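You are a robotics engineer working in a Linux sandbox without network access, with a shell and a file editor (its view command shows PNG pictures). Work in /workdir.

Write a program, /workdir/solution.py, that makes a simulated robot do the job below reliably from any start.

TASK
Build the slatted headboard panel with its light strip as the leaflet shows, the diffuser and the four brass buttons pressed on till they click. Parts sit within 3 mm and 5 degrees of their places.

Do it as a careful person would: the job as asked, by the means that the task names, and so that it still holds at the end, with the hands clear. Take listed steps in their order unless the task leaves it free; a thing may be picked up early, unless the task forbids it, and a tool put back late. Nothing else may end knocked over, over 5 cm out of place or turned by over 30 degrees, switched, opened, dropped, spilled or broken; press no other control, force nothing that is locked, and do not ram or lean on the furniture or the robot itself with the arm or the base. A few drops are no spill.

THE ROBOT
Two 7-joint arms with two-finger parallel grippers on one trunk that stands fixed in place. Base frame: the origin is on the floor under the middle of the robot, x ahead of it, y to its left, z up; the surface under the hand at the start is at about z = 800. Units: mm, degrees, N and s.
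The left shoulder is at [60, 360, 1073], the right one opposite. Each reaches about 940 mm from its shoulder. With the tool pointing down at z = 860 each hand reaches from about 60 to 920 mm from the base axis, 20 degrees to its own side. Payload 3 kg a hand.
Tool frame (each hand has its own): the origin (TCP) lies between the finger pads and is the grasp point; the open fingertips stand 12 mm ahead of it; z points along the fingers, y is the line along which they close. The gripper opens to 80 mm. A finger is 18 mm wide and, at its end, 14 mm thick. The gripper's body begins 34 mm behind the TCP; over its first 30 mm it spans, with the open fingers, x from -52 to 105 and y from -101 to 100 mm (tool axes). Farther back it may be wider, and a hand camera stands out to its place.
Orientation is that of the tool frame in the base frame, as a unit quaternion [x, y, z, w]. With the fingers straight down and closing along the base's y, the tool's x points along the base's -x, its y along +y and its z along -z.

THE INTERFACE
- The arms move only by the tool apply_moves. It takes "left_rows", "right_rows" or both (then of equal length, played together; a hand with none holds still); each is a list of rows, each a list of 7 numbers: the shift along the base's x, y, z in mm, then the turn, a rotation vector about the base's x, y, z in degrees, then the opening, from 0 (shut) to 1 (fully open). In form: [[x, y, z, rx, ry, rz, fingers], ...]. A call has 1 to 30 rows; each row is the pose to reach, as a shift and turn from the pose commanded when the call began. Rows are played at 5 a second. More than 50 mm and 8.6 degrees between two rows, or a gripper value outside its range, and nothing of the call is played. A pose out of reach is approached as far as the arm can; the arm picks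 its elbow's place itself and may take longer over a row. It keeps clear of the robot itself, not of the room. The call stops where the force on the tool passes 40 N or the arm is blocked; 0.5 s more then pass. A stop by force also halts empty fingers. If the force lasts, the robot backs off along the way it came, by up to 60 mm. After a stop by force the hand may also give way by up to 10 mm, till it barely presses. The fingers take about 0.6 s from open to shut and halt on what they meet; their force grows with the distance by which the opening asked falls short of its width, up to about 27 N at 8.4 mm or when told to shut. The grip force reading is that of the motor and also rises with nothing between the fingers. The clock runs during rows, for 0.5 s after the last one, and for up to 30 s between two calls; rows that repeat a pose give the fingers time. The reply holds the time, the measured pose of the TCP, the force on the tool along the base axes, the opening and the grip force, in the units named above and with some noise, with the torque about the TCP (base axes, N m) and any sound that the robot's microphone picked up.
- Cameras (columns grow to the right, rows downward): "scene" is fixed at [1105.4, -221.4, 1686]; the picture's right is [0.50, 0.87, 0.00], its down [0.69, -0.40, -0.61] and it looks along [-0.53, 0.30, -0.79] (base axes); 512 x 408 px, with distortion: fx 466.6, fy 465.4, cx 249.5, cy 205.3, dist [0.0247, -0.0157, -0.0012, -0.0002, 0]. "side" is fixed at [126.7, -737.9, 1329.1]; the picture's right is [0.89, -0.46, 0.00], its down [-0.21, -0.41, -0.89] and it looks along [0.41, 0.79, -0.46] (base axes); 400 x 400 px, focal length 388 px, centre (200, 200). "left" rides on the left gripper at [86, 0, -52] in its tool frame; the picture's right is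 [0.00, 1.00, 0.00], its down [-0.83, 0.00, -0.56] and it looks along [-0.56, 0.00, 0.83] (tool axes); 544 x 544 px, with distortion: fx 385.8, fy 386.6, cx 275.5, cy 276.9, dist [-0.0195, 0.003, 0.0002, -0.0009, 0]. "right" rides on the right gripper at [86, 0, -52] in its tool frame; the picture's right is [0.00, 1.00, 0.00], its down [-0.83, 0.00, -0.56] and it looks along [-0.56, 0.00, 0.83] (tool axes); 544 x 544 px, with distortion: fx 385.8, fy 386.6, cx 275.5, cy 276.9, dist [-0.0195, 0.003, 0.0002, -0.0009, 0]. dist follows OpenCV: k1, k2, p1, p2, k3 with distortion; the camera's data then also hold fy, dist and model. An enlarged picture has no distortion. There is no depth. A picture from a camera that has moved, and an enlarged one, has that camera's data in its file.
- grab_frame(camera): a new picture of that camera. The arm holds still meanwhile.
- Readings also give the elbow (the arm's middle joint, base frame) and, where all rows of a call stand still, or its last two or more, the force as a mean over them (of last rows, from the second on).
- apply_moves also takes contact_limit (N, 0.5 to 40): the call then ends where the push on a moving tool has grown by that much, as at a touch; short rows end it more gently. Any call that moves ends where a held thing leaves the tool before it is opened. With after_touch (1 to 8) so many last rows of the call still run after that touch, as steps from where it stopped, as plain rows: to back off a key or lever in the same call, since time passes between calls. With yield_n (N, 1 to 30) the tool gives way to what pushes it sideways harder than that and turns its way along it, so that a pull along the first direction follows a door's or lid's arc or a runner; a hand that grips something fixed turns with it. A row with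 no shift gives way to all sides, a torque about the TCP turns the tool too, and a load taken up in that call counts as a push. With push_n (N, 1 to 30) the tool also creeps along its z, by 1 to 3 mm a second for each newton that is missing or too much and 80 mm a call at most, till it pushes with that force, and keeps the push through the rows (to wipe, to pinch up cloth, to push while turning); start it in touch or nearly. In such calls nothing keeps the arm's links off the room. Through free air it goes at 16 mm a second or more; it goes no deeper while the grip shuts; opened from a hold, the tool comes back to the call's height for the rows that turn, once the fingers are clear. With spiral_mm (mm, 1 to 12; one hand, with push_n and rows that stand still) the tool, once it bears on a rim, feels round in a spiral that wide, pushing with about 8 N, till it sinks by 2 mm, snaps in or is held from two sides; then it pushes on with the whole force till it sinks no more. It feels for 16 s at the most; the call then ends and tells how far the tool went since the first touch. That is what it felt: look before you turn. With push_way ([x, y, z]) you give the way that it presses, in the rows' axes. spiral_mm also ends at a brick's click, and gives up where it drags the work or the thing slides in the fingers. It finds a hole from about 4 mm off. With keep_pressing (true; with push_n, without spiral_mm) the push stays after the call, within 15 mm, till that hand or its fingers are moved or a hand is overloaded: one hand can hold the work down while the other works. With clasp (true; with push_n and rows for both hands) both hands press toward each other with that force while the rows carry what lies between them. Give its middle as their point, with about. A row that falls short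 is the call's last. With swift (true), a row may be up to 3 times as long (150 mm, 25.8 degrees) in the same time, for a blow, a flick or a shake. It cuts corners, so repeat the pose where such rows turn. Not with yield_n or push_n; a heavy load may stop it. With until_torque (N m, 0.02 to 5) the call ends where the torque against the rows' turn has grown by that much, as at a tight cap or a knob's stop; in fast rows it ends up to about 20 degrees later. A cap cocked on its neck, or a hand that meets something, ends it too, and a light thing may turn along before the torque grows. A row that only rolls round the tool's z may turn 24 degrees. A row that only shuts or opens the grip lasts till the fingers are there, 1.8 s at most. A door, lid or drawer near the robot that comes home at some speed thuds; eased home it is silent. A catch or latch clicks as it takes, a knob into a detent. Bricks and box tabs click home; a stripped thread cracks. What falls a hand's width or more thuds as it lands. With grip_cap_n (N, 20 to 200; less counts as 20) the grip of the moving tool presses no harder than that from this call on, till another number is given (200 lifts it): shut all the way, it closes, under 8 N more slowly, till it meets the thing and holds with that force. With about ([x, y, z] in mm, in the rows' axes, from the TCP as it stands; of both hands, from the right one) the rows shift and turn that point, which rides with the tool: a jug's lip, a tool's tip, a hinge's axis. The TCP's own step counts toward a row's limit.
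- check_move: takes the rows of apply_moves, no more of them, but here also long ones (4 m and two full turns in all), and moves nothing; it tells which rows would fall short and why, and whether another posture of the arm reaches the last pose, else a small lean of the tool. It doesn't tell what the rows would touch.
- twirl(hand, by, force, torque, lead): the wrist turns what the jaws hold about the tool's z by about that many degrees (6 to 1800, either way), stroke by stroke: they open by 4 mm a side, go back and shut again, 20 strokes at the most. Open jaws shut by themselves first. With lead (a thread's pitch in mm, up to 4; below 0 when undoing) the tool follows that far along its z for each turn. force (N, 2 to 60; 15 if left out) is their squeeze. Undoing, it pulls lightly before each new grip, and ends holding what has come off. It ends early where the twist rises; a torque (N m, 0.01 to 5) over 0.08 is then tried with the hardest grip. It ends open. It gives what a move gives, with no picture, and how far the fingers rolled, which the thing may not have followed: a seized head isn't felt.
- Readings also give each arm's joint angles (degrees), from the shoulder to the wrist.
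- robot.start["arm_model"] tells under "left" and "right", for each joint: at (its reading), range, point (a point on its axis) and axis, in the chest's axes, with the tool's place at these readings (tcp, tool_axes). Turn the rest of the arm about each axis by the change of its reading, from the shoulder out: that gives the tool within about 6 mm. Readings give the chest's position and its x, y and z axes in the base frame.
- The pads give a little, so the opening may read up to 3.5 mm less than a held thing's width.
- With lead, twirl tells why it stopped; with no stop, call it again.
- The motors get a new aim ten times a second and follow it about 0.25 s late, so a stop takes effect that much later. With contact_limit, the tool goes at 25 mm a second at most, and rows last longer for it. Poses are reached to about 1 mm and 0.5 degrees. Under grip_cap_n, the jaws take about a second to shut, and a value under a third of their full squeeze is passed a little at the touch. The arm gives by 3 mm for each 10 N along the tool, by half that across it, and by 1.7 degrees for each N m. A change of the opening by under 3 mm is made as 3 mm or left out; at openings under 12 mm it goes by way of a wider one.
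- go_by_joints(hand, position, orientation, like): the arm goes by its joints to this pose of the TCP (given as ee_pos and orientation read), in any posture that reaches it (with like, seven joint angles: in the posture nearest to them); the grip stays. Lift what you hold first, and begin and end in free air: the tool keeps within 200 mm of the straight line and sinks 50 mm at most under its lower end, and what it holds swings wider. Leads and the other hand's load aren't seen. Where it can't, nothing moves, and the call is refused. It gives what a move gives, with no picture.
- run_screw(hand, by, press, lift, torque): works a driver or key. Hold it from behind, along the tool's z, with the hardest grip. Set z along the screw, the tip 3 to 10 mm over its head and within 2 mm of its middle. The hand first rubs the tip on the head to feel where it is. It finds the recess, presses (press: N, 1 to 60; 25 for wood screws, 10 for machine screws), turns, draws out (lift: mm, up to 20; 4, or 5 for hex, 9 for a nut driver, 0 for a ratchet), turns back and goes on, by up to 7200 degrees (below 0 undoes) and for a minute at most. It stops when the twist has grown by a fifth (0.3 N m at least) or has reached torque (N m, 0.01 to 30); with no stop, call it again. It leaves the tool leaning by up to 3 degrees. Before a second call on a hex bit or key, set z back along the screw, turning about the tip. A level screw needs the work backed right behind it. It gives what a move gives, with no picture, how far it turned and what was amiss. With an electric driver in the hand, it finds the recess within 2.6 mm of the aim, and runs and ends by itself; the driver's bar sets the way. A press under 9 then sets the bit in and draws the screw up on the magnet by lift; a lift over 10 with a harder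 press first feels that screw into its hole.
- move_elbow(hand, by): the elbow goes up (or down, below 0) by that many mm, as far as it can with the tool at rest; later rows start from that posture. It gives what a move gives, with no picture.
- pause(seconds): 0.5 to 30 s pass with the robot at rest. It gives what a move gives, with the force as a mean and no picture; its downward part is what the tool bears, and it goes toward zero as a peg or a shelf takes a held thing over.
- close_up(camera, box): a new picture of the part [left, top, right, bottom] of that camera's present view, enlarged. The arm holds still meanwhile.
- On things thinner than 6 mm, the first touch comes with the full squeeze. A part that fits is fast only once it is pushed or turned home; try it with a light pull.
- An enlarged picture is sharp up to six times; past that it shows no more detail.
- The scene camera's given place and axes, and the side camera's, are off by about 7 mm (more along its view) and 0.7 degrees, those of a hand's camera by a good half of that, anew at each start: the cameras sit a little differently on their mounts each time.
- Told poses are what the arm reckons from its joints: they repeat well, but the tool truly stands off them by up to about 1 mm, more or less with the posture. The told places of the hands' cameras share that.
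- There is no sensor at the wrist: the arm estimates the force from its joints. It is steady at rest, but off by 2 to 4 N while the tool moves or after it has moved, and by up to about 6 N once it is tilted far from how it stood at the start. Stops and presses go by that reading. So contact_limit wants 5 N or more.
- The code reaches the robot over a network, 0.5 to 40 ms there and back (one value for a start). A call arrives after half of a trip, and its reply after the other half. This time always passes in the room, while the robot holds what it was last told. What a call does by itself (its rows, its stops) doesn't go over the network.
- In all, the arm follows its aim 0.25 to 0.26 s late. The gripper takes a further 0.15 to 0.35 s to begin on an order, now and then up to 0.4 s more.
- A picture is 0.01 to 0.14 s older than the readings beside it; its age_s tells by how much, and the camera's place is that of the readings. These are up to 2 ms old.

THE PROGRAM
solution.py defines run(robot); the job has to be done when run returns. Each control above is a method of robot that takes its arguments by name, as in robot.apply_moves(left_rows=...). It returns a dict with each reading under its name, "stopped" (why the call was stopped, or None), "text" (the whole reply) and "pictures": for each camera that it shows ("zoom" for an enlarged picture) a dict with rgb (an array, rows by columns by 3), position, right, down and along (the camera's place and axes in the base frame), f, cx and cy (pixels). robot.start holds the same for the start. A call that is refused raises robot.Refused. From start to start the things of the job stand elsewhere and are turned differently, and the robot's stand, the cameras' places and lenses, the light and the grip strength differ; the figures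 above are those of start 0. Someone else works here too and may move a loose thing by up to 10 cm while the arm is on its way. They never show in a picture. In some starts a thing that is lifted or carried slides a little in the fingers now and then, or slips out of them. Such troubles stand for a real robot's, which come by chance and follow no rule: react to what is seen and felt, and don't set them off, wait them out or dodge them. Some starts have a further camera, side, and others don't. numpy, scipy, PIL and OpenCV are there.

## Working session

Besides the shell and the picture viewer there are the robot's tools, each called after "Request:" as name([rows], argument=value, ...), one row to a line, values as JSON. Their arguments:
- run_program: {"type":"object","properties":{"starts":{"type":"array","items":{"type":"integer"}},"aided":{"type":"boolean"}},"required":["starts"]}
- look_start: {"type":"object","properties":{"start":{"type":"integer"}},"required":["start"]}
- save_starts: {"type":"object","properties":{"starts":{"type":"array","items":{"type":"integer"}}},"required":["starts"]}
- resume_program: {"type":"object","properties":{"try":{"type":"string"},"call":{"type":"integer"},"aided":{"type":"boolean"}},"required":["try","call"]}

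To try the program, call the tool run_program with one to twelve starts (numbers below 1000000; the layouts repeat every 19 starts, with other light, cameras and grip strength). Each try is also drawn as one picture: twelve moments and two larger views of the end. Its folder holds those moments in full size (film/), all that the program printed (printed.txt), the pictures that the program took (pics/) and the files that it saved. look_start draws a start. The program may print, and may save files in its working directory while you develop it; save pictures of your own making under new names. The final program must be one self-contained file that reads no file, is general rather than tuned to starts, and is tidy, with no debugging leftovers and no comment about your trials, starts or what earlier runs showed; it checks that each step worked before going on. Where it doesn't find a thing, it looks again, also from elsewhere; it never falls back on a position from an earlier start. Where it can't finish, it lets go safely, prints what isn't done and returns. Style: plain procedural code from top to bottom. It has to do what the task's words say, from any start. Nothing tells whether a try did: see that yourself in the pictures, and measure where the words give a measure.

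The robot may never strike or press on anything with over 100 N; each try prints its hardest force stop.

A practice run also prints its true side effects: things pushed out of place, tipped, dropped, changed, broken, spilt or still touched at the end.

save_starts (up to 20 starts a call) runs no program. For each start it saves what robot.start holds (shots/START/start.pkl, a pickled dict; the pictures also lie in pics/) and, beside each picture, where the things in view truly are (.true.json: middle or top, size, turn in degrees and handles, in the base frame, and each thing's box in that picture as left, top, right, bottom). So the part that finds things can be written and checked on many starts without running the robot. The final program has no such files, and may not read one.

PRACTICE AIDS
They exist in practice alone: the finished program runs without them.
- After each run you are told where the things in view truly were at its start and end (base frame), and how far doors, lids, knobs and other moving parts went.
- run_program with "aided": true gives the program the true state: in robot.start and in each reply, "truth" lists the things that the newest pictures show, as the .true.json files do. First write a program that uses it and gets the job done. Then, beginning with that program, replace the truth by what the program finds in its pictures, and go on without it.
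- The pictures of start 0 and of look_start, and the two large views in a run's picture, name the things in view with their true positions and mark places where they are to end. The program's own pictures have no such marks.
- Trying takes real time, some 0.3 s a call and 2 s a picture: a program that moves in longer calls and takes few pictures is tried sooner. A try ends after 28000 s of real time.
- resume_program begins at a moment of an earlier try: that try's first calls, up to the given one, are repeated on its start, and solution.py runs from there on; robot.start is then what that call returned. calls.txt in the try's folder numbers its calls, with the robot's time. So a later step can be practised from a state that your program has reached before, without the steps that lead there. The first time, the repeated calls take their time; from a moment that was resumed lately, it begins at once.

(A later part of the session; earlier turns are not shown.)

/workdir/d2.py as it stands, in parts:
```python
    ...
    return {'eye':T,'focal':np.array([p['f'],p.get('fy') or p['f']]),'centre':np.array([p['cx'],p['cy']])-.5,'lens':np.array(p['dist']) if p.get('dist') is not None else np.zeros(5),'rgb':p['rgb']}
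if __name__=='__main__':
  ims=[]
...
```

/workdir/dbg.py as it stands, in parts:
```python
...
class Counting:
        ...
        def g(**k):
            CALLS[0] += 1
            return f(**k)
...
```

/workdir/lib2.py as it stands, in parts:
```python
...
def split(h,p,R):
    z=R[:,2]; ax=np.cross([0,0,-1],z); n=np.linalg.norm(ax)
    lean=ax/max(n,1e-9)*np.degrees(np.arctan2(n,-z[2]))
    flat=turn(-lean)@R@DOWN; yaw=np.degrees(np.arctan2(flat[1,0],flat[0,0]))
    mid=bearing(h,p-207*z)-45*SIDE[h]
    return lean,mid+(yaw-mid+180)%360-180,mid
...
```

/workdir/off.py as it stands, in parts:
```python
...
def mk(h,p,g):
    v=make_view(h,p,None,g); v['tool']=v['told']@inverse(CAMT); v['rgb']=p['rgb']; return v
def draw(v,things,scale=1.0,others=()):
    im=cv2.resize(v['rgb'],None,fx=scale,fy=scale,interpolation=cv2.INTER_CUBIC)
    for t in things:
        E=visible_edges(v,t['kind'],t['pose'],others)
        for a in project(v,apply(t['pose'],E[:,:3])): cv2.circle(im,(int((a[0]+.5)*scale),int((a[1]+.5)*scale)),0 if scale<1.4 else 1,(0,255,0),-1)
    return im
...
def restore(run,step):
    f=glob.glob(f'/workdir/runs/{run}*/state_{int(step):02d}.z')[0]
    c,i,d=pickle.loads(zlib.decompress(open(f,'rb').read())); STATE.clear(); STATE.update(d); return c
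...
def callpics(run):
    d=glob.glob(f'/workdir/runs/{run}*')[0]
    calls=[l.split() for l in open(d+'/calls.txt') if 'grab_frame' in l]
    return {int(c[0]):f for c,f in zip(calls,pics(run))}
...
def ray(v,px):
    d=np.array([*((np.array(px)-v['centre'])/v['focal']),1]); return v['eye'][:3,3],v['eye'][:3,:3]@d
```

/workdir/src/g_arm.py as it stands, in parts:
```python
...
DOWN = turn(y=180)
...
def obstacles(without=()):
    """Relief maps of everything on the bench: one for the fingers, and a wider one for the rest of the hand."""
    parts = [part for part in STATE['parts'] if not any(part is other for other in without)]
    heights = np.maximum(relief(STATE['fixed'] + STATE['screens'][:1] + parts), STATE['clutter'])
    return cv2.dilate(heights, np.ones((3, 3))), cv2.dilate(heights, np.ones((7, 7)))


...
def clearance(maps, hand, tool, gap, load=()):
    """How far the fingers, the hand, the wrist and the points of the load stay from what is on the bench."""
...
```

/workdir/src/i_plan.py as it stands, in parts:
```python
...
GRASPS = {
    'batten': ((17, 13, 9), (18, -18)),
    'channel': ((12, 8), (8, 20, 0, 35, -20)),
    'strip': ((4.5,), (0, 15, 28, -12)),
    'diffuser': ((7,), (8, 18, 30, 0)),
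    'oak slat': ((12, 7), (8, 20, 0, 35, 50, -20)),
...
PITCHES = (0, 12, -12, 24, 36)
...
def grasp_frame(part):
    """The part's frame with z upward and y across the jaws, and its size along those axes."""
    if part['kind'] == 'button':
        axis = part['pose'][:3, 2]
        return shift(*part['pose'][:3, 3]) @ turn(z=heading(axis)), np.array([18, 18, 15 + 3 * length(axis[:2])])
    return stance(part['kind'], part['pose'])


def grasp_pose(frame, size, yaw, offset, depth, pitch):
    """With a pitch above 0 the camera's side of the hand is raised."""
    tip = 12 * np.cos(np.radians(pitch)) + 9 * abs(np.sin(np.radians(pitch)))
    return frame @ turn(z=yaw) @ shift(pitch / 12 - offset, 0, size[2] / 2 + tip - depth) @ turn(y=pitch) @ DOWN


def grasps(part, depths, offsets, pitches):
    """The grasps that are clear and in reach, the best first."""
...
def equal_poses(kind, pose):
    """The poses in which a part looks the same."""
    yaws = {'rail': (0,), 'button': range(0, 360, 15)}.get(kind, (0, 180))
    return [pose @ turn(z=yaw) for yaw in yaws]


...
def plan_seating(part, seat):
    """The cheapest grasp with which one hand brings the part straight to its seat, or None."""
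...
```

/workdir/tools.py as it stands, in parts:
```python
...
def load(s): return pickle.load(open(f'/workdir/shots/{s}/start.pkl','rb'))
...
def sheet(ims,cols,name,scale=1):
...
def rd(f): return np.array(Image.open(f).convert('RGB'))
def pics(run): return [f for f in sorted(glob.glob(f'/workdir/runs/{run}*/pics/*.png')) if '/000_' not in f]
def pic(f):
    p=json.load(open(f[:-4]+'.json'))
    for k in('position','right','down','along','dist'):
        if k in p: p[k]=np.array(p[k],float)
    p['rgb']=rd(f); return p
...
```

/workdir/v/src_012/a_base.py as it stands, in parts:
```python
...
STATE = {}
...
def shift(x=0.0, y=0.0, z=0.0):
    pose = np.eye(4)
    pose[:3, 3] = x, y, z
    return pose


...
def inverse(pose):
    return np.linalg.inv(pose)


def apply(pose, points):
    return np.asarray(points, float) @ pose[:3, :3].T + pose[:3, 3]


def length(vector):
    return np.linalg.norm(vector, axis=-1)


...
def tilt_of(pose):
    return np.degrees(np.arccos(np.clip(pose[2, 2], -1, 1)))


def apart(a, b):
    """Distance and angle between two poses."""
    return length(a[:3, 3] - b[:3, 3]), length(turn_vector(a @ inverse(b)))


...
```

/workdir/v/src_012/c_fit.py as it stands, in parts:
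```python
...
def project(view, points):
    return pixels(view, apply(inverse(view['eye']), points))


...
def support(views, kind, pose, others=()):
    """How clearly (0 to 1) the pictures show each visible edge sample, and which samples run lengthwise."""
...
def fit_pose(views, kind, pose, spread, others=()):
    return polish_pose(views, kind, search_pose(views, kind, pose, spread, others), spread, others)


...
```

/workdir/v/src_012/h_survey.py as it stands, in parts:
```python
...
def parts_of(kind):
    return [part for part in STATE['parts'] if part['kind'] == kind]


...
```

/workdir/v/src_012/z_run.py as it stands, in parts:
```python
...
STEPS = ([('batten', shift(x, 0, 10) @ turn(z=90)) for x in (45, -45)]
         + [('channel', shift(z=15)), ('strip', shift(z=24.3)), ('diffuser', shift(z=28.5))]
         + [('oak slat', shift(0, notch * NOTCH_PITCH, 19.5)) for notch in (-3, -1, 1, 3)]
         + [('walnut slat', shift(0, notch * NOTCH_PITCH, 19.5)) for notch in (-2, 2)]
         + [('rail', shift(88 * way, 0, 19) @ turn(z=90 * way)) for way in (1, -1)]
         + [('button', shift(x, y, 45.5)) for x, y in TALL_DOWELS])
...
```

View /workdir/v/a.png

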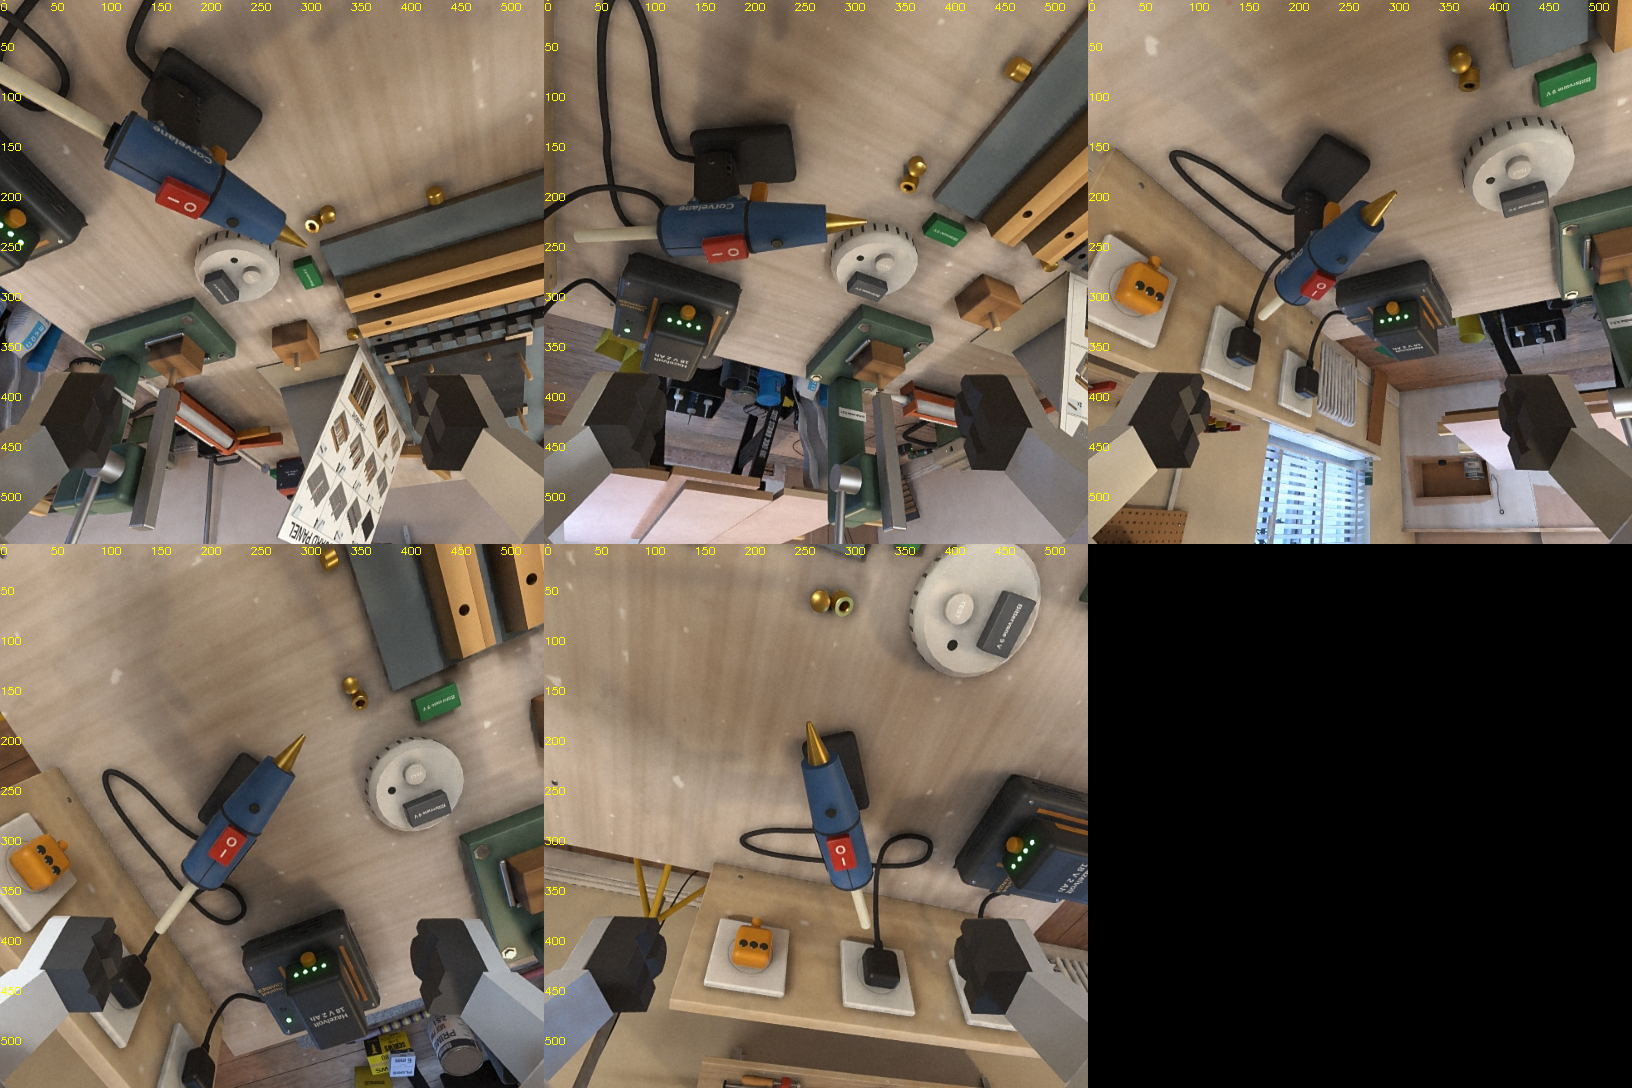

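```bash
cd /workdir; export OMP_NUM_THREADS=1; python - <<'E'
from off import *
restore('014_start20',99)
P=pics('014_start20')[-5:]
V=[mk('right',pic(f),80) for f in P]
def tri(obs):
    A=np.zeros((3,3));b=np.zeros(3)
    for i,px in obs.items():
        o,d=ray(V[i],px); d/=length(d); M=np.eye(3)-np.outer(d,d); A+=M; b+=M@o
    p=np.linalg.solve(A,b); return p,[round(float(length(project(V[i],p[None])[0]-px)),1) for i,px in obs.items()]
print('tip',tri({0:(306,247),1:(322,222),2:(307,192),3:(303,191),4:(265,178)}))
print('barrel front',tri({0:(276,229),1:(281,223),2:(280,216),3:(282,224),4:(275,217)}))
print('barrel back',tri({0:(117,138),1:(115,232),3:(198,333),4:(309,337)}))
print('stick end',tri({1:(31,236),2:(175,316),3:(159,386),4:(322,383)}))
print('switch',tri({0:(183,201),1:(182,251),2:(231,287),3:(229,302),4:(297,307)}))
print('press bar',tri({0:(143,525),1:(349,526)}), 'hub',tri({0:(110,468),1:(302,478)}))
print('dowel block',tri({0:(296,366),1:(454,328)}))
print('alarm batt',tri({0:(222,288),1:(323,287),2:(435,201),3:(427,265),4:(462,80)}))
print('charger',tri({1:(140,320),2:(305,318),3:(310,425),4:(479,312)}))
print('socket',tri({2:(57,285),3:(38,320),4:(207,400)}))
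E
```

```text
tip (array([ 113.72, -554.63,  102.56]), [0.7, 0.0, 1.0, 1.1, 0.8])
barrel front (array([ 129.91, -582.66,  102.36]), [1.5, 0.9, 1.1, 2.0, 1.1])
barrel back (array([ 194.61, -697.54,  105.77]), [3.8, 4.1, 1.5, 2.5])
stick end (array([ 234.14, -762.54,  102.43]), [2.0, 1.5, 0.3, 1.9])
switch (array([ 168.67, -647.9 ,  127.82]), [0.8, 0.6, 0.8, 0.6, 1.5])
press bar (array([ 384.17, -368.8 ,  247.41]), [3.1, 1.4]) hub (array([ 409.63, -413.87,  197.4 ]), [3.1, 0.4])
dowel block (array([ 233.61, -271.31,   33.97]), [0.7, 1.7])
alarm batt (array([ 257.32, -461.04,   19.32]), [0.1, 0.7, 0.5, 1.1, 2.9])
charger (array([ 381.32, -655.3 ,   56.18]), [2.0, 0.6, 1.1, 3.1])
socket (array([ 119.66, -815.89,  112.77]), [2.7, 4.7, 2.2])
```

```bash
cd /workdir; export OMP_NUM_THREADS=1; python - <<'E'
from off import *
restore('013_start20',13)
b=[p for p in parts_of('button') if p['pose'][1,3]>-300][0]
b['pose']=shift(144.7,-248.3,-16.0)
maps=obstacles([b])
H=maps[0]; im=np.clip((H+24)*2.2,0,255).astype(np.uint8)[200:450,50:500]
im=cv2.applyColorMap(im,cv2.COLORMAP_TURBO)[...,::-1]
Image.fromarray(cv2.resize(im,None,fx=3,fy=3,interpolation=cv2.INTER_NEAREST)).save('v/a.png')
frame,size=grasp_frame(b)
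for depth in (11,8):
  for pitch in (0,12,-12):
    print(depth,pitch,[ (yaw,round(float(clearance(maps,'right',grasp_pose(frame,size,yaw,0,depth,pitch),27)),1),round(float(clearance(maps,'right',shift(z=45)@grasp_pose(frame,size,yaw,0,depth,pitch),60)))) for yaw in range(0,360,30)])
print(frame)
print([(g['cost'],g['hand'],tilt_of(DOWN@g['hold'])) for g in grasps(b,*GRASPS['button'],PITCHES)][:8])
print(plan_seating(b,STEPS[13][1]))
E
```

```text
11 0 [(0, -10.8, 22), (30, -22.8, 22), (60, -27.6, -6), (90, -121.5, -76), (120, -136.6, -92), (150, -88.1, -43), (180, -14.8, 22), (210, -128.6, -84), (240, -73.1, -28), (270, -121.5, -76), (300, -136.6, -92), (330, -88.1, -43)]
11 12 [(0, -23.8, 21), (30, -51.6, -7), (60, -44.7, -6), (90, -127.8, -83), (120, -124.4, -79), (150, -69.0, -24), (180, 0.4, 26), (210, -92.0, -47), (240, -43.5, -2), (270, -26.3, -6), (300, -138.6, -94), (330, -107.0, -62)]
11 -12 [(0, 2.9, 26), (30, -17.6, 27), (60, -26.3, -2), (90, -26.3, -6), (120, -138.6, -94), (150, -107.0, -62), (180, -36.2, 9), (210, -163.8, -119), (240, -101.4, -56), (270, -127.8, -83), (300, -124.4, -79), (330, -69.0, -24)]
8 0 [(0, -7.8, 25), (30, -19.8, 25), (60, -24.6, -3), (90, -118.5, -73), (120, -133.6, -89), (150, -85.1, -40), (180, -11.8, 25), (210, -125.6, -81), (240, -70.1, -25), (270, -118.5, -73), (300, -133.6, -89), (330, -85.1, -40)]
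8 12 [(0, -20.8, 24), (30, -48.6, -4), (60, -41.7, -3), (90, -124.8, -80), (120, -121.4, -76), (150, -66.0, -21), (180, 3.4, 29), (210, -89.0, -44), (240, -40.5, 1), (270, -23.3, -3), (300, -135.6, -91), (330, -104.0, -59)]
8 -12 [(0, 5.9, 29), (30, -14.6, 30), (60, -23.3, 1), (90, -23.3, -3), (120, -135.6, -91), (150, -104.0, -59), (180, -33.2, 12), (210, -160.8, -116), (240, -98.4, -53), (270, -124.8, -80), (300, -121.4, -76), (330, -66.0, -21)]
[[   1.     0.     0.   144.7]
 [   0.     1.     0.  -248.3]
 [   0.     0.     1.   -16. ]
 [   0.     0.     0.     1. ]]
[(np.float64(9.395905350267663), 'right', np.float64(11.999999999999988)), (np.float64(17.143061248398944), 'right', np.float64(11.999999999999988)), (np.float64(17.143061248398965), 'right', np.float64(11.999999999999988)), (np.float64(28.583998419760235), 'right', np.float64(11.999999999999988))]
{'hand': 'right', 'tool': array([[  -0.98,    0.  ,    0.21,  143.7 ],
       [   0.  ,    1.  ,    0.  , -248.3 ],
       [  -0.21,    0.  ,   -0.98,   -5.89],
       [   0.  ,    0.  ,    0.  ,    1.  ]]), 'up': array([0, 0, 1]), 'width': np.float64(18.0), 'play': 16, 'hold': array([[-0.98,  0.  , -0.21,  1.12],
       [ 0.  ,  1.  ,  0.  ,  0.  ],
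       [ 0.21,  0.  , -0.98, 10.1 ],
       [ 0.  ,  0.  ,  0.  ,  1.  ]]), 'cost': np.float64(10.074827042233169)}
```

View /workdir/v/a.png

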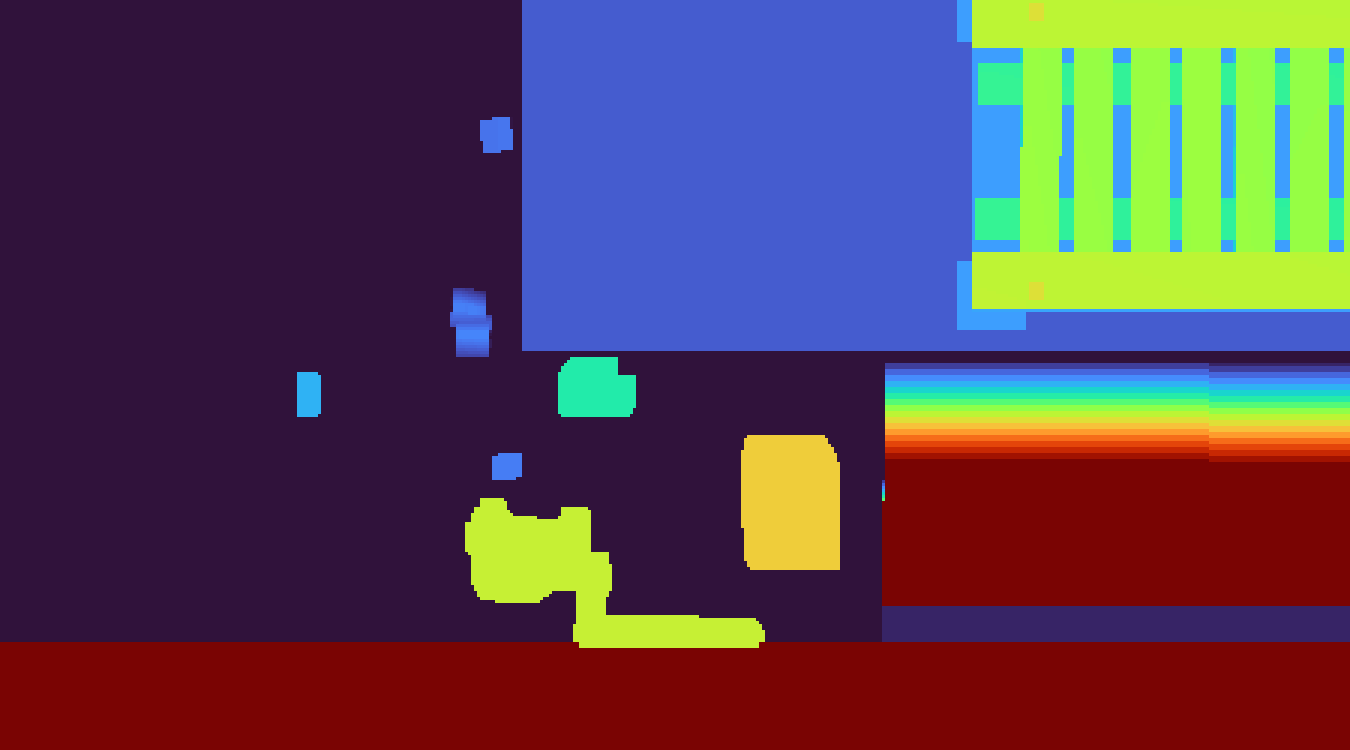

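```bash
cd /workdir; sed -n '/step 4/,/step 9/p' runs/013_start45/log.txt | cut -c1-220; sed -n '/^14[0-9] /p;/^15[0-5] /p' runs/013_start45/joints.txt; sed -n '145,153p' runs/013_start45/calls.txt; sed -n '/step 13/,$p' runs/013_start45/log.txt | cut -c1-200
```

```text
[125] ==== step 4 diffuser cpu 81
[129] inspect diffuser [-157.6  -88.4   -6.8] yaw 90.0 tilt 0.0 clarity 0.89
[131] pick diffuser left cost 3.46 play 16 hold [-18.    0.    9.5] pitch 0.0 fix [0.11 0.3  0.15] 0.13 support 0.98 81
[134]   gap 19.2
[137]   hold change [0.92 0.17 0.06] [ 0.04  0.16 -0.13] merit 0.95 1.2
[140]   hover miss [-0.34 -0.31]
[141]   lowered [ 0.5  -0.33  1.3 ] [-0.8, -0.7, 3.6] False
[146]   press 16 0.14 [0.1, -2.2, 2.2]
[147]   SOUND ['heard: snap']
[147]   press 26 -1.46 [-7.5, 3.4, 25.2]
[149] SHORT left [ 1. -0. 84.] 13.08 0.43 None [32.8, 28.8, 3.6, 105.3, -2.2, 46.3, 37.4] 141.5
[153]   seated diffuser [ 0.6  -0.43  0.16] [-0.47  0.17  0.24] 0.93
[153] ==== step 5 oak slat cpu 82
[157] inspect oak slat [ -6.  275.5   2.6] yaw 90.0 tilt 1.2 clarity 0.88
[159] pick oak slat left cost 1.59 play 16 hold [-8.  -0.  13.5] pitch 0.0 fix [-0.14  0.08 -0.16] 0.3 support 0.93 76
[162]   gap 19.5
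[165]   hold change [0.66 0.38 0.3 ] [-0.04 -0.02 -0.37] merit 0.9 1.2
[166]   hover miss [0.06 0.02]
[167]   lowered [ 0.19  0.28 -0.06] [-0.3, -1.0, 4.2] False
[173]   seated oak slat [-0.1  -0.7  -1.96] [-1.86 -0.47  0.31] 0.84
[176]   press 10 -1.38 [1.1, -1.3, 0.6]
[181]   seated oak slat [-0.25 -0.43  0.75] [-2.3  -0.17  0.12] 0.93
[181] ==== step 6 oak slat cpu 89
[185] inspect oak slat [-56.6 275.3   2. ] yaw 90.1 tilt 1.4 clarity 0.89
[187] pick oak slat left cost 1.64 play 16 hold [-8.   0.  13.5] pitch 0.0 fix [-0.46 -0.2   0.52] 0.41 support 0.94 76
[190]   gap 19.5
[193]   hold change [ 1.26  0.12 -0.5 ] [-0.17 -0.28 -0.24] merit 0.85 1.2
[195]   hover miss [-0.08 -0.38]
[196]   lowered [ 0.07 -0.09 -0.37] [-0.4, -0.6, 3.8] False
[203]   seated oak slat [-0.18  0.84 -0.53] [-0.94 -0.25  0.16] 0.93
[203] ==== step 7 oak slat cpu 94
[207] inspect oak slat [-107.5  275.1    1.9] yaw 90.1 tilt 1.2 clarity 0.90
[209] pick oak slat left cost 1.42 play 16 hold [-8.   0.  13.5] pitch 0.0 fix [-0.12  0.35  0.21] 0.42 support 0.96 76
[212]   gap 19.5
[215]   hold change [-0.09  0.5   0.13] [ 0.18 -0.07 -0.15] merit 0.87 1.2
[217]   hover miss [ 0.18 -0.18]
[218]   lowered [ 0.49  0.08 -0.16] [1.1, -0.8, 4.8] False
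[224]   seated oak slat [ 0.05 -0.44 -0.11] [ 0.98 -0.09 -0.02] 0.84
[224] ==== step 8 oak slat cpu 97
[228] inspect oak slat [157.2 326.8 -14.1] yaw 93.3 tilt 91.0 clarity 0.79
[230] pick oak slat left cost 16.67 play 16 hold [-66.   0.  15.] pitch 90.0 fix [ 0.75  0.05 -1.51] 0.54 support 0.89 132
[233]   gap 26.3
[236]   hold change [ 0.23  0.17 -0.02] [ 0.12 -0.23 -0.39] merit 0.74 9
[240] pick oak slat right cost 0 play 18 hold [-41.71   0.    13.5 ] pitch 0.0 fix [-2.19 -0.25  0.12] 0.4 support 0.83 93
[243]   gap 19.5
[249] UNWIND right [124.4, -76.4, -94.8, 136.3, -69.6, 33.8, -109.4] [124.4, -76.4, -94.8, 136.3, -69.6, 33.8, -109.4] (np.float64(0.18338340956227145), np.float64(0.23415232139137815))
[251] SHORT right [ 42. 108.  69.] 41.59 5.48 None [163.6, -79.8, -92.1, 88.6, -77.7, 82.8, -108.0] 84.69
[253] UNWIND right [163.6, -79.8, -92.1, 88.6, -77.7, 82.8, -108.0] [18.4, 32.2, 23.2, 94.2, -9.5, 52.7, -136.0] (np.float64(0.676404888602092), np.float64(0.16193335181541132))
[255]   hold change [0.12 0.17 0.44] [ 0.03 -0.54  0.29] merit 0.83 1.2
[256]   hover miss [ 0.15 -0.26]
[257]   lowered [0.77 0.04 9.95] [-2.0, 3.1, 4.5] True
[258]   felt [ 1.25 -1.67  0.83] [-0.8, 2.1, 3.5] stopped in row 2 (right hand): it sank and bears again, or is held from two sides; the commanded pose is now the measured one ["right joints allow a turn about the tool's
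[264]   seated oak slat [ 0.62 -1.29 -0.25] [1.95 0.02 0.06] 0.89
[264] ==== step 9 walnut slat cpu 100
140 left 34 29 3 109 -2 42 39 -17 -0 47
141 left 34 30 3 109 -3 42 39 -16 -0 39
142 left 34 30 3 109 -3 42 39 -16 -0 40
143 left 34 26 4 109 -2 45 38 -16 0 77
144 left 33 28 4 106 -2 46 37 0 1 75
145 left 33 30 3 106 -3 44 38 -0 1 53
146 left 33 31 3 106 -3 43 38 0 0 45
147 left 33 32 3 106 -2 43 38 1 -0 44
148 left 33 29 4 105 -2 46 37 0 1 71
149 left 33 29 4 105 -2 46 37 0 1 71
150 left 33 20 4 104 -2 55 41 -10 -1 156
152 left 23 21 14 104 -6 56 -37 -2 10 156
154 left 8 -0 3 131 -2 51 -35 -23 292 165
145 279.1 s apply_moves
146 281.5 s apply_moves
147 283.8 s apply_moves
148 284.7 s apply_moves
149 285.8 s apply_moves
150 287.0 s apply_moves
151 287.0 s grab_frame
152 290.0 s apply_moves
153 290.0 s grab_frame
[352] ==== step 13 button cpu 132
[356] inspect button [ 159.1 -281.9  -16.7] yaw -0.0 tilt 0.3 clarity 0.83
[358] pick button right cost 14.28 play 16 hold [-1.75  0.   13.04] pitch 12.24 fix [-2.61  0.26 -0.34] 0.0 support 0.88 49
[361]   gap 16.9
[364]   hold change [ 2.08 -0.56  1.7 ] [ 0.17  1.4  -0.  ] merit 0.73 9
[365]   hover miss [-0.15  0.18]
[366]   SOUND ['heard: snap']
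[366]   lowered [ 0.15 -0.92  1.26] [-0.9, 2.9, 1.4] True
[372]   seated button [ 0.36 -0.94  1.44] [0.28 0.67 0.  ] 0.81
[372] ==== step 14 button cpu 134
[376] inspect button [-104.7 -444.9   -3.8] yaw 0.0 tilt 1.1 clarity 0.87
[378] pick button right cost 0.71 play 16 hold [0.   0.   8.53] pitch 1.11 fix [-1.07  0.48 -0.12] 0.0 support 0.8 47
[381]   gap 17.2
[384]   hold change [-0.05 -0.8  -0.67] [4.6  3.59 0.01] merit 0.82 5
[386]   hover miss [-0.38  0.05]
[387]   SOUND ['heard: snap']
[387]   lowered [ 0.2  -0.1   0.72] [-1.7, -0.4, 5.8] False
[393]   seated button [ 0.92 -0.5   1.16] [ 0.61 -0.67  0.  ] 0.79
[393] ==== step 15 button cpu 139
[397] inspect button [  -2.  -443.2   -3.7] yaw 0.0 tilt 1.0 clarity 0.84
[399] pick button right cost 0.57 play 16 hold [0.   0.   8.53] pitch 0.98 fix [0.34 0.52 0.02] 0.0 support 0.86 47
[402]   gap 16.9
[405]   hold change [-0.19 -3.26  2.61] [-5.83 -0.25  0.  ] merit 0.78 9
[406]   hover miss [-0.23 -0.25]
[407]   lowered [-0.03 -0.05 12.47] [-2.1, 2.2, -1.7] True
[408]   SOUND ['heard: snap']
[408]   felt [-0.72 -3.55  2.97] [1.6, 2.9, 2.4] stopped in row 2 (right hand): it sank and bears again, or is held from two sides; the commanded pose is now the measured one ["right joints allow a tu
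[414]   seated button [ 0.97 -1.12  2.47] [-0.51  0.82  0.  ] 0.82
[417]   press 10 -0.13 [-2.3, 2.4, 3.0]
[422]   seated button [ 0.95 -0.94  1.4 ] [-0.17  1.07  0.  ] 0.82
[422] ==== step 16 button cpu 143
[426] inspect button [-113.8 -484.8  -15.7] yaw 0.0 tilt 1.0 clarity 0.86
[428] pick button right cost 2.22 play 16 hold [-0.   -0.    8.53] pitch 0.96 fix [-0.83 -0.68 -0.24] 0.0 support 0.89 47
[431]   gap 16.9
[434]   hold change [ 0.45  0.03 -0.08] [-4.76  1.12 -0.01] merit 0.84 5
[435]   hover miss [0.2  0.19]
[436]   lowered [0.54 0.53 1.82] [1.9, 3.5, 4.6] False
[441]   SOUND ['heard: snap']
[441]   press 16 0.01 [-0.7, 2.0, 1.7]
[446]   seated button [ 0.97 -0.6   1.27] [ 0.35 -0.74  0.  ] 0.78
[447] ==== step 17 end cpu 146
```

```bash
cd /workdir; export OMP_NUM_THREADS=1; cat > t9.py <<'E'
from off import *
import re,sys
def hovers(run):
    d=glob.glob(f'/workdir/runs/{run}*')[0]; log=open(d+'/log.txt').read().split('\n')
    restore(run,99); cp=callpics(run)
    for f in sorted(glob.glob(d+'/hover_*.pkl')):
        H=pickle.load(open(f,'rb')); c=H['views'][0]
        v=pickle.load(open(d+'/view_%04d.pkl'%c,'rb')); rgb=rd(cp[c]); assert int(rgb[::7,::7].sum())==v['sum']
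        v['rgb']=rgb; v['image']=cv2.GaussianBlur(rgb.astype(np.float32),(0,0),0.7)
        i=[k for k,l in enumerate(log) if l.startswith('[%d]'%c)][0]
        out=[]
        for l in log[i+1:i+8]:
            if 'step' in l or 'hold' in l or 'inspect' in l: break
            m=re.search(r'(lowered|felt|seated [a-z ]+) (\[[^\]]*\])',l)
            if m: out.append(m.group(1)[:4]+m.group(2).replace('  ',' '))
        yield c,H,v,' '.join(out)
if __name__=='__main__':
  ims=[]
  for s in sys.argv[1:]:
    run='013_start'+s
    for c,H,v,out in hovers(run):
        part=H['part']; kind=part['kind']
        if H['pose'] is None or 'seat' not in out: continue
        held={'kind':kind,'pose':H['pose']}
        placed=[p for p in H['parts'] if p['placed']]
        panel=STATE['fixed'][0]
        if kind in('channel','oak slat','walnut slat'): base=[p for p in placed if p['kind']=='batten']
        elif kind in('strip','diffuser'): base=[p for p in placed if p['kind']=='channel']
        else: base=[panel]
        res=[]; drawn=[held]
        for b in base:
            nominal=min([e for k,se in STEPS if k==b['kind'] for e in equal_poses(k,se)],key=lambda e:sum(apart(e,b['pose']))) if b is not panel else np.eye(4)
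            others=[held]+[p for p in placed if p is not b]+[panel]*(b is not panel)
            pose=fit_pose([v],b['kind'],nominal,(1.5,1.5,0.2,0.1,0.05,0.2),others)
            sup=support([v],b['kind'],pose,others)
            pt=H['pose'][:3,3]*[1,1,0]
            res.append('%s n%d/%d q%.2f'%((apply(pose@inverse(nominal),pt)-pt)[:2],len(sup[0]),(~sup[1]).sum(),sup[0].mean()))
            drawn.append({'kind':b['kind'],'pose':pose})
        print(s,c,v['hand'][0],kind[:6],H['pose'][:2,3].round(),' | '.join(res),'=>',out)
        im=draw(v,drawn[1:],1,[held]+placed); cv2.putText(im,f'{s}:{c}',(5,30),0,1,(255,255,0),2); ims.append(im)
  sheet(ims[:20],5,'v/a.png',0.65)
E
python t9.py 20 45 23 41 19 37
```

```text
20 54 r batten [45.  1.] [-0.3  -0.34] n42/36 q0.86 => lowe[-0.13 -0.12 0.5 ] seat[0.39 0.33 0.26]
20 74 r batten [-45.   0.] [ 0.25 -0.35] n42/37 q0.99 => lowe[ 0.42 -0.18 1.15] seat[-0.03 0.55 0.85]
20 96 l channe [ 0. -0.] [0.36 1.17] n224/119 q0.49 | [0.36 1.13] n185/94 q0.60 => lowe[ 0.61 0.46 -0.17] seat[ 0.14 -0.16 -0.49]
20 130 l strip [0. 0.] [-0.11  0.29] n46/19 q0.86 => lowe[-0.19 -0.05 0.61] seat[ 0.09 -0.16 -0.09]
20 150 l diffus [-0.  1.] [ 0.08 -0.26] n16/14 q0.71 => lowe[ 0.4 -0.06 0.69] seat[ 0.16 0.3 -0.07]
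20 190 l oak sl [  -1. -108.] [0.41 0.23] n140/75 q0.56 | [0.26 0.17] n116/65 q0.62 => lowe[ 0.07 0.51 -0.72] seat[ 0.34 0.7 -0.4 ]
20 214 l oak sl [ -1. -37.] [0.57 0.72] n170/90 q0.54 | [0.28 1.16] n130/74 q0.61 => lowe[0.31 0.01 8.2 ] felt[ 0.34 -0.32 -0.98] seat[ 0.31 1.33 -0.18]
20 259 l oak sl [ 1. 36.] [-1.16  1.81] n177/109 q0.53 | [-1.37  1.62] n166/92 q0.45 => lowe[ 0.21 0.52 12.8 ] felt[-0.11 0.38 1.19] seat[-0.75 -0.66 -1.03]
20 280 l oak sl [ -2. 108.] [ 0.19 -1.59] n45/27 q0.50 | [-0.89 -0.24] n121/69 q0.64 => lowe[-0.73 0.04 -0.89] seat[-0.43 -0.41 -0.62]
20 302 l walnut [ -1. -72.] [-0.4 -0.3] n98/61 q0.54 | [-0.24 -0.29] n79/48 q0.79 => lowe[-0.06 -0.24 -0.83] seat[-0.43 -0.19 -0.78]
20 325 r walnut [-1. 72.] [-0.08 -1.51] n67/35 q0.78 | [-0.12 -1.08] n97/61 q0.78 => lowe[ 0.3 -0.22 7.75] felt[-0.28 -0.68 -0.9 ] seat[-0.29 -0.31 -1.06]
20 348 r rail [89.  0.] [0. 0.] n0/0 qnan => lowe[ 0.35 -0.12 -1.56] seat[-1.27 0.24 0.62]
20 370 r rail [-89.   0.] [0. 0.] n0/0 qnan => lowe[-0.42 -0.95 -1.59] seat[-0.13 0.43 0.35]
20 410 r button [ -93. -111.] [-0.31  0.32] n45/22 q0.86 => lowe[-0.4  0.05 7.93] felt[-0.21 -0.76 1.81] seat[-0.25 -0.38 1.32]
20 449 r button [-93. 112.] [-0.44 -0.67] n20/8 q0.84 => lowe[-0.22 0.45 1.96] seat[-0.12 -0.38 1.05]
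45 54 r batten [44. -1.] [ 0.11 -0.06] n48/43 q0.89 => lowe[ 0.03 -0.05 1.13] seat[-0.25 0.34 0.98]
45 74 r batten [-45.  -1.] [-0.13  0.12] n49/44 q0.97 => lowe[0.16 0.04 0.94] seat[0.13 0.2 0.24]
45 95 l channe [-0. -1.] [-0.06  1.28] n245/141 q0.68 | [0.2  0.89] n194/102 q0.73 => lowe[0.51 0.36 0.63] seat[ 0.29 -0.13 -0.24]
45 115 l strip [ 0. -1.] [ 0.49 -0.04] n48/12 q0.91 => lowe[-0.07 0.14 0.55] seat[-0.  0.44 0.34]
45 137 l diffus [-1. -0.] [-0.15 -0.14] n27/23 q0.60 => lowe[ 0.5 -0.33 1.3 ] seat[ 0.6 -0.43 0.16]
45 165 l oak sl [  -1. -109.] [1.68 0.65] n110/60 q0.56 | [ 0.73 -0.34] n138/72 q0.77 => lowe[ 0.19 0.28 -0.06] seat[-0.1 -0.7 -1.96] seat[-0.25 -0.43 0.75]
45 193 l oak sl [ -1. -36.] [0.42 1.48] n178/96 q0.71 | [0.26 0.99] n127/67 q0.68 => lowe[ 0.07 -0.09 -0.37] seat[-0.18 0.84 -0.53]
45 215 l oak sl [-1. 35.] [0.29 1.5 ] n190/102 q0.73 | [0.24 1.27] n122/69 q0.72 => lowe[ 0.49 0.08 -0.16] seat[ 0.05 -0.44 -0.11]/workdir/t9.py:37: RuntimeWarning: Mean of empty slice.
  res.append('%s n%d/%d q%.2f'%((apply(pose@inverse(nominal),pt)-pt)[:2],len(sup[0]),(~sup[1]).sum(),sup[0].mean()))
numpy/_core/_methods.py:144: RuntimeWarning: invalid value encountered in scalar divide
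  ret = ret.dtype.type(ret / rcount)
Traceback (most recent call last):
  File "/workdir/t9.py", line 21, in <module>
    for c,H,v,out in hovers(run):
                     ~~~~~~^^^^^
  File "/workdir/t9.py", line 8, in hovers
    v=pickle.load(open(d+'/view_%04d.pkl'%c,'rb')); rgb=rd(cp[c]); assert int(rgb[::7,::7].sum())==v['sum']
                                                           ~~^^^
KeyError: 255
```

View /workdir/v/a.png

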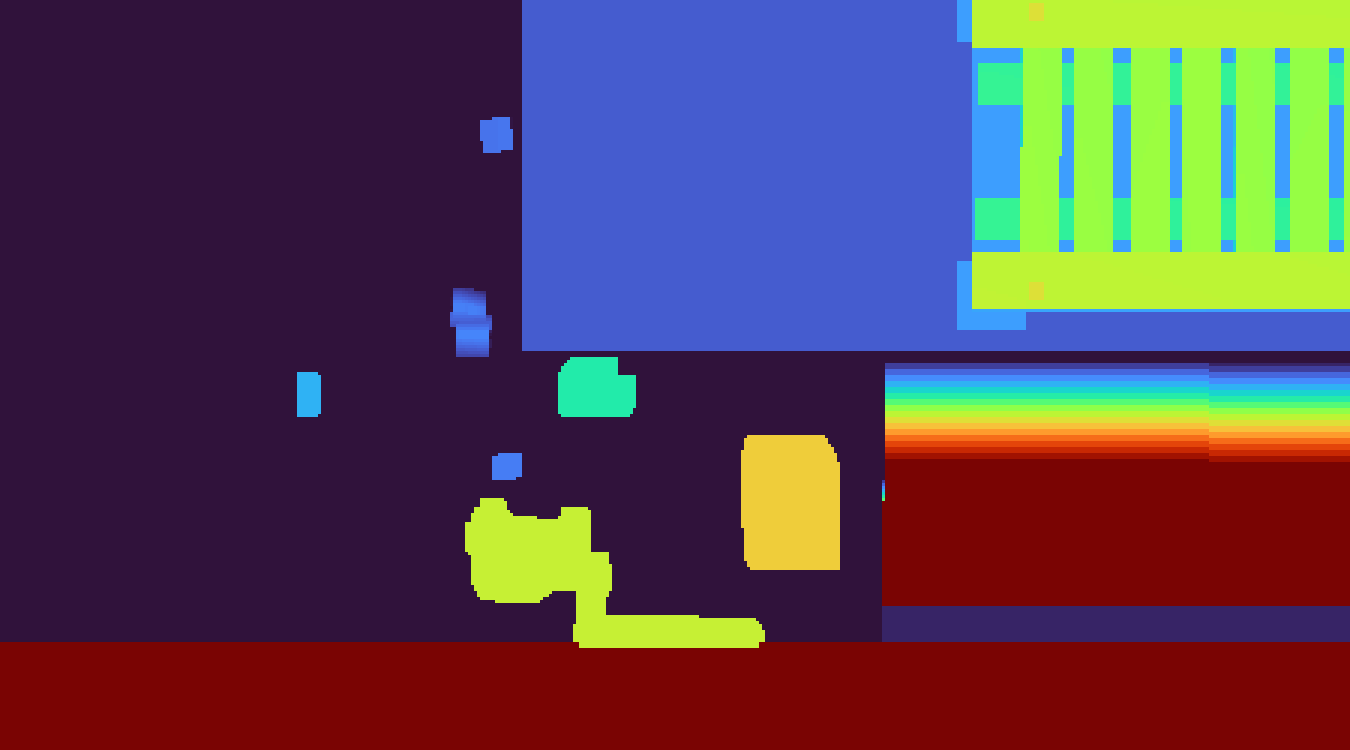

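```bash
cd /workdir; export OMP_NUM_THREADS=1; cat >> off.py <<'E'
_SUMS={}
def sview(run,c):
    d=glob.glob(f'/workdir/runs/{run}*')[0]
    if run not in _SUMS:
        f=d+'/sums.pkl'
        if not os.path.exists(f): pickle.dump({int(rd(p)[::7,::7].sum()):p for p in pics(run) if p.endswith(('left.png','right.png'))},open(f,'wb'))
        _SUMS[run]=pickle.load(open(f,'rb'))
    v=pickle.load(open(d+'/view_%04d.pkl'%c,'rb')); v['rgb']=rd(_SUMS[run][v['sum']]); v['image']=cv2.GaussianBlur(v['rgb'].astype(np.float32),(0,0),0.7); return v
def vnums(run): return sorted(int(f[-8:-4]) for f in glob.glob(f'/workdir/runs/{run}*/view_*.pkl'))
E
python - <<'E'
s=open('t9.py').read()
a=s.index("        v=pickle.load"); b=s.index("        i=[k for")
s=s[:a]+"        v=sview(run,c)\n"+s[b:]
s=s.replace("; cp=callpics(run)","")
open('t9.py','w').write(s)
E
python - <<'E'
from t9 import *
ims=[]
for c,H,v,out in hovers('013_start45'):
    if c in(95,193):
        placed=[p for p in H['parts'] if p['placed']]; held={'kind':H['part']['kind'],'pose':H['pose']}
        B=[{'kind':'batten','pose':se} for k,se in STEPS[:2]]
        v2=dict(v); v2['rgb']=np.clip(255*(v['rgb']/255.)**0.55,0,255).astype(np.uint8)
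        ims+= [cv2.resize(v2['rgb'],None,fx=2,fy=2,interpolation=cv2.INTER_CUBIC)[100:900,100:1000],draw(v2,B,2,[held])[100:900,100:1000]]
sheet(ims,2,'v/a.png')
E
```

```text
(no output)
```

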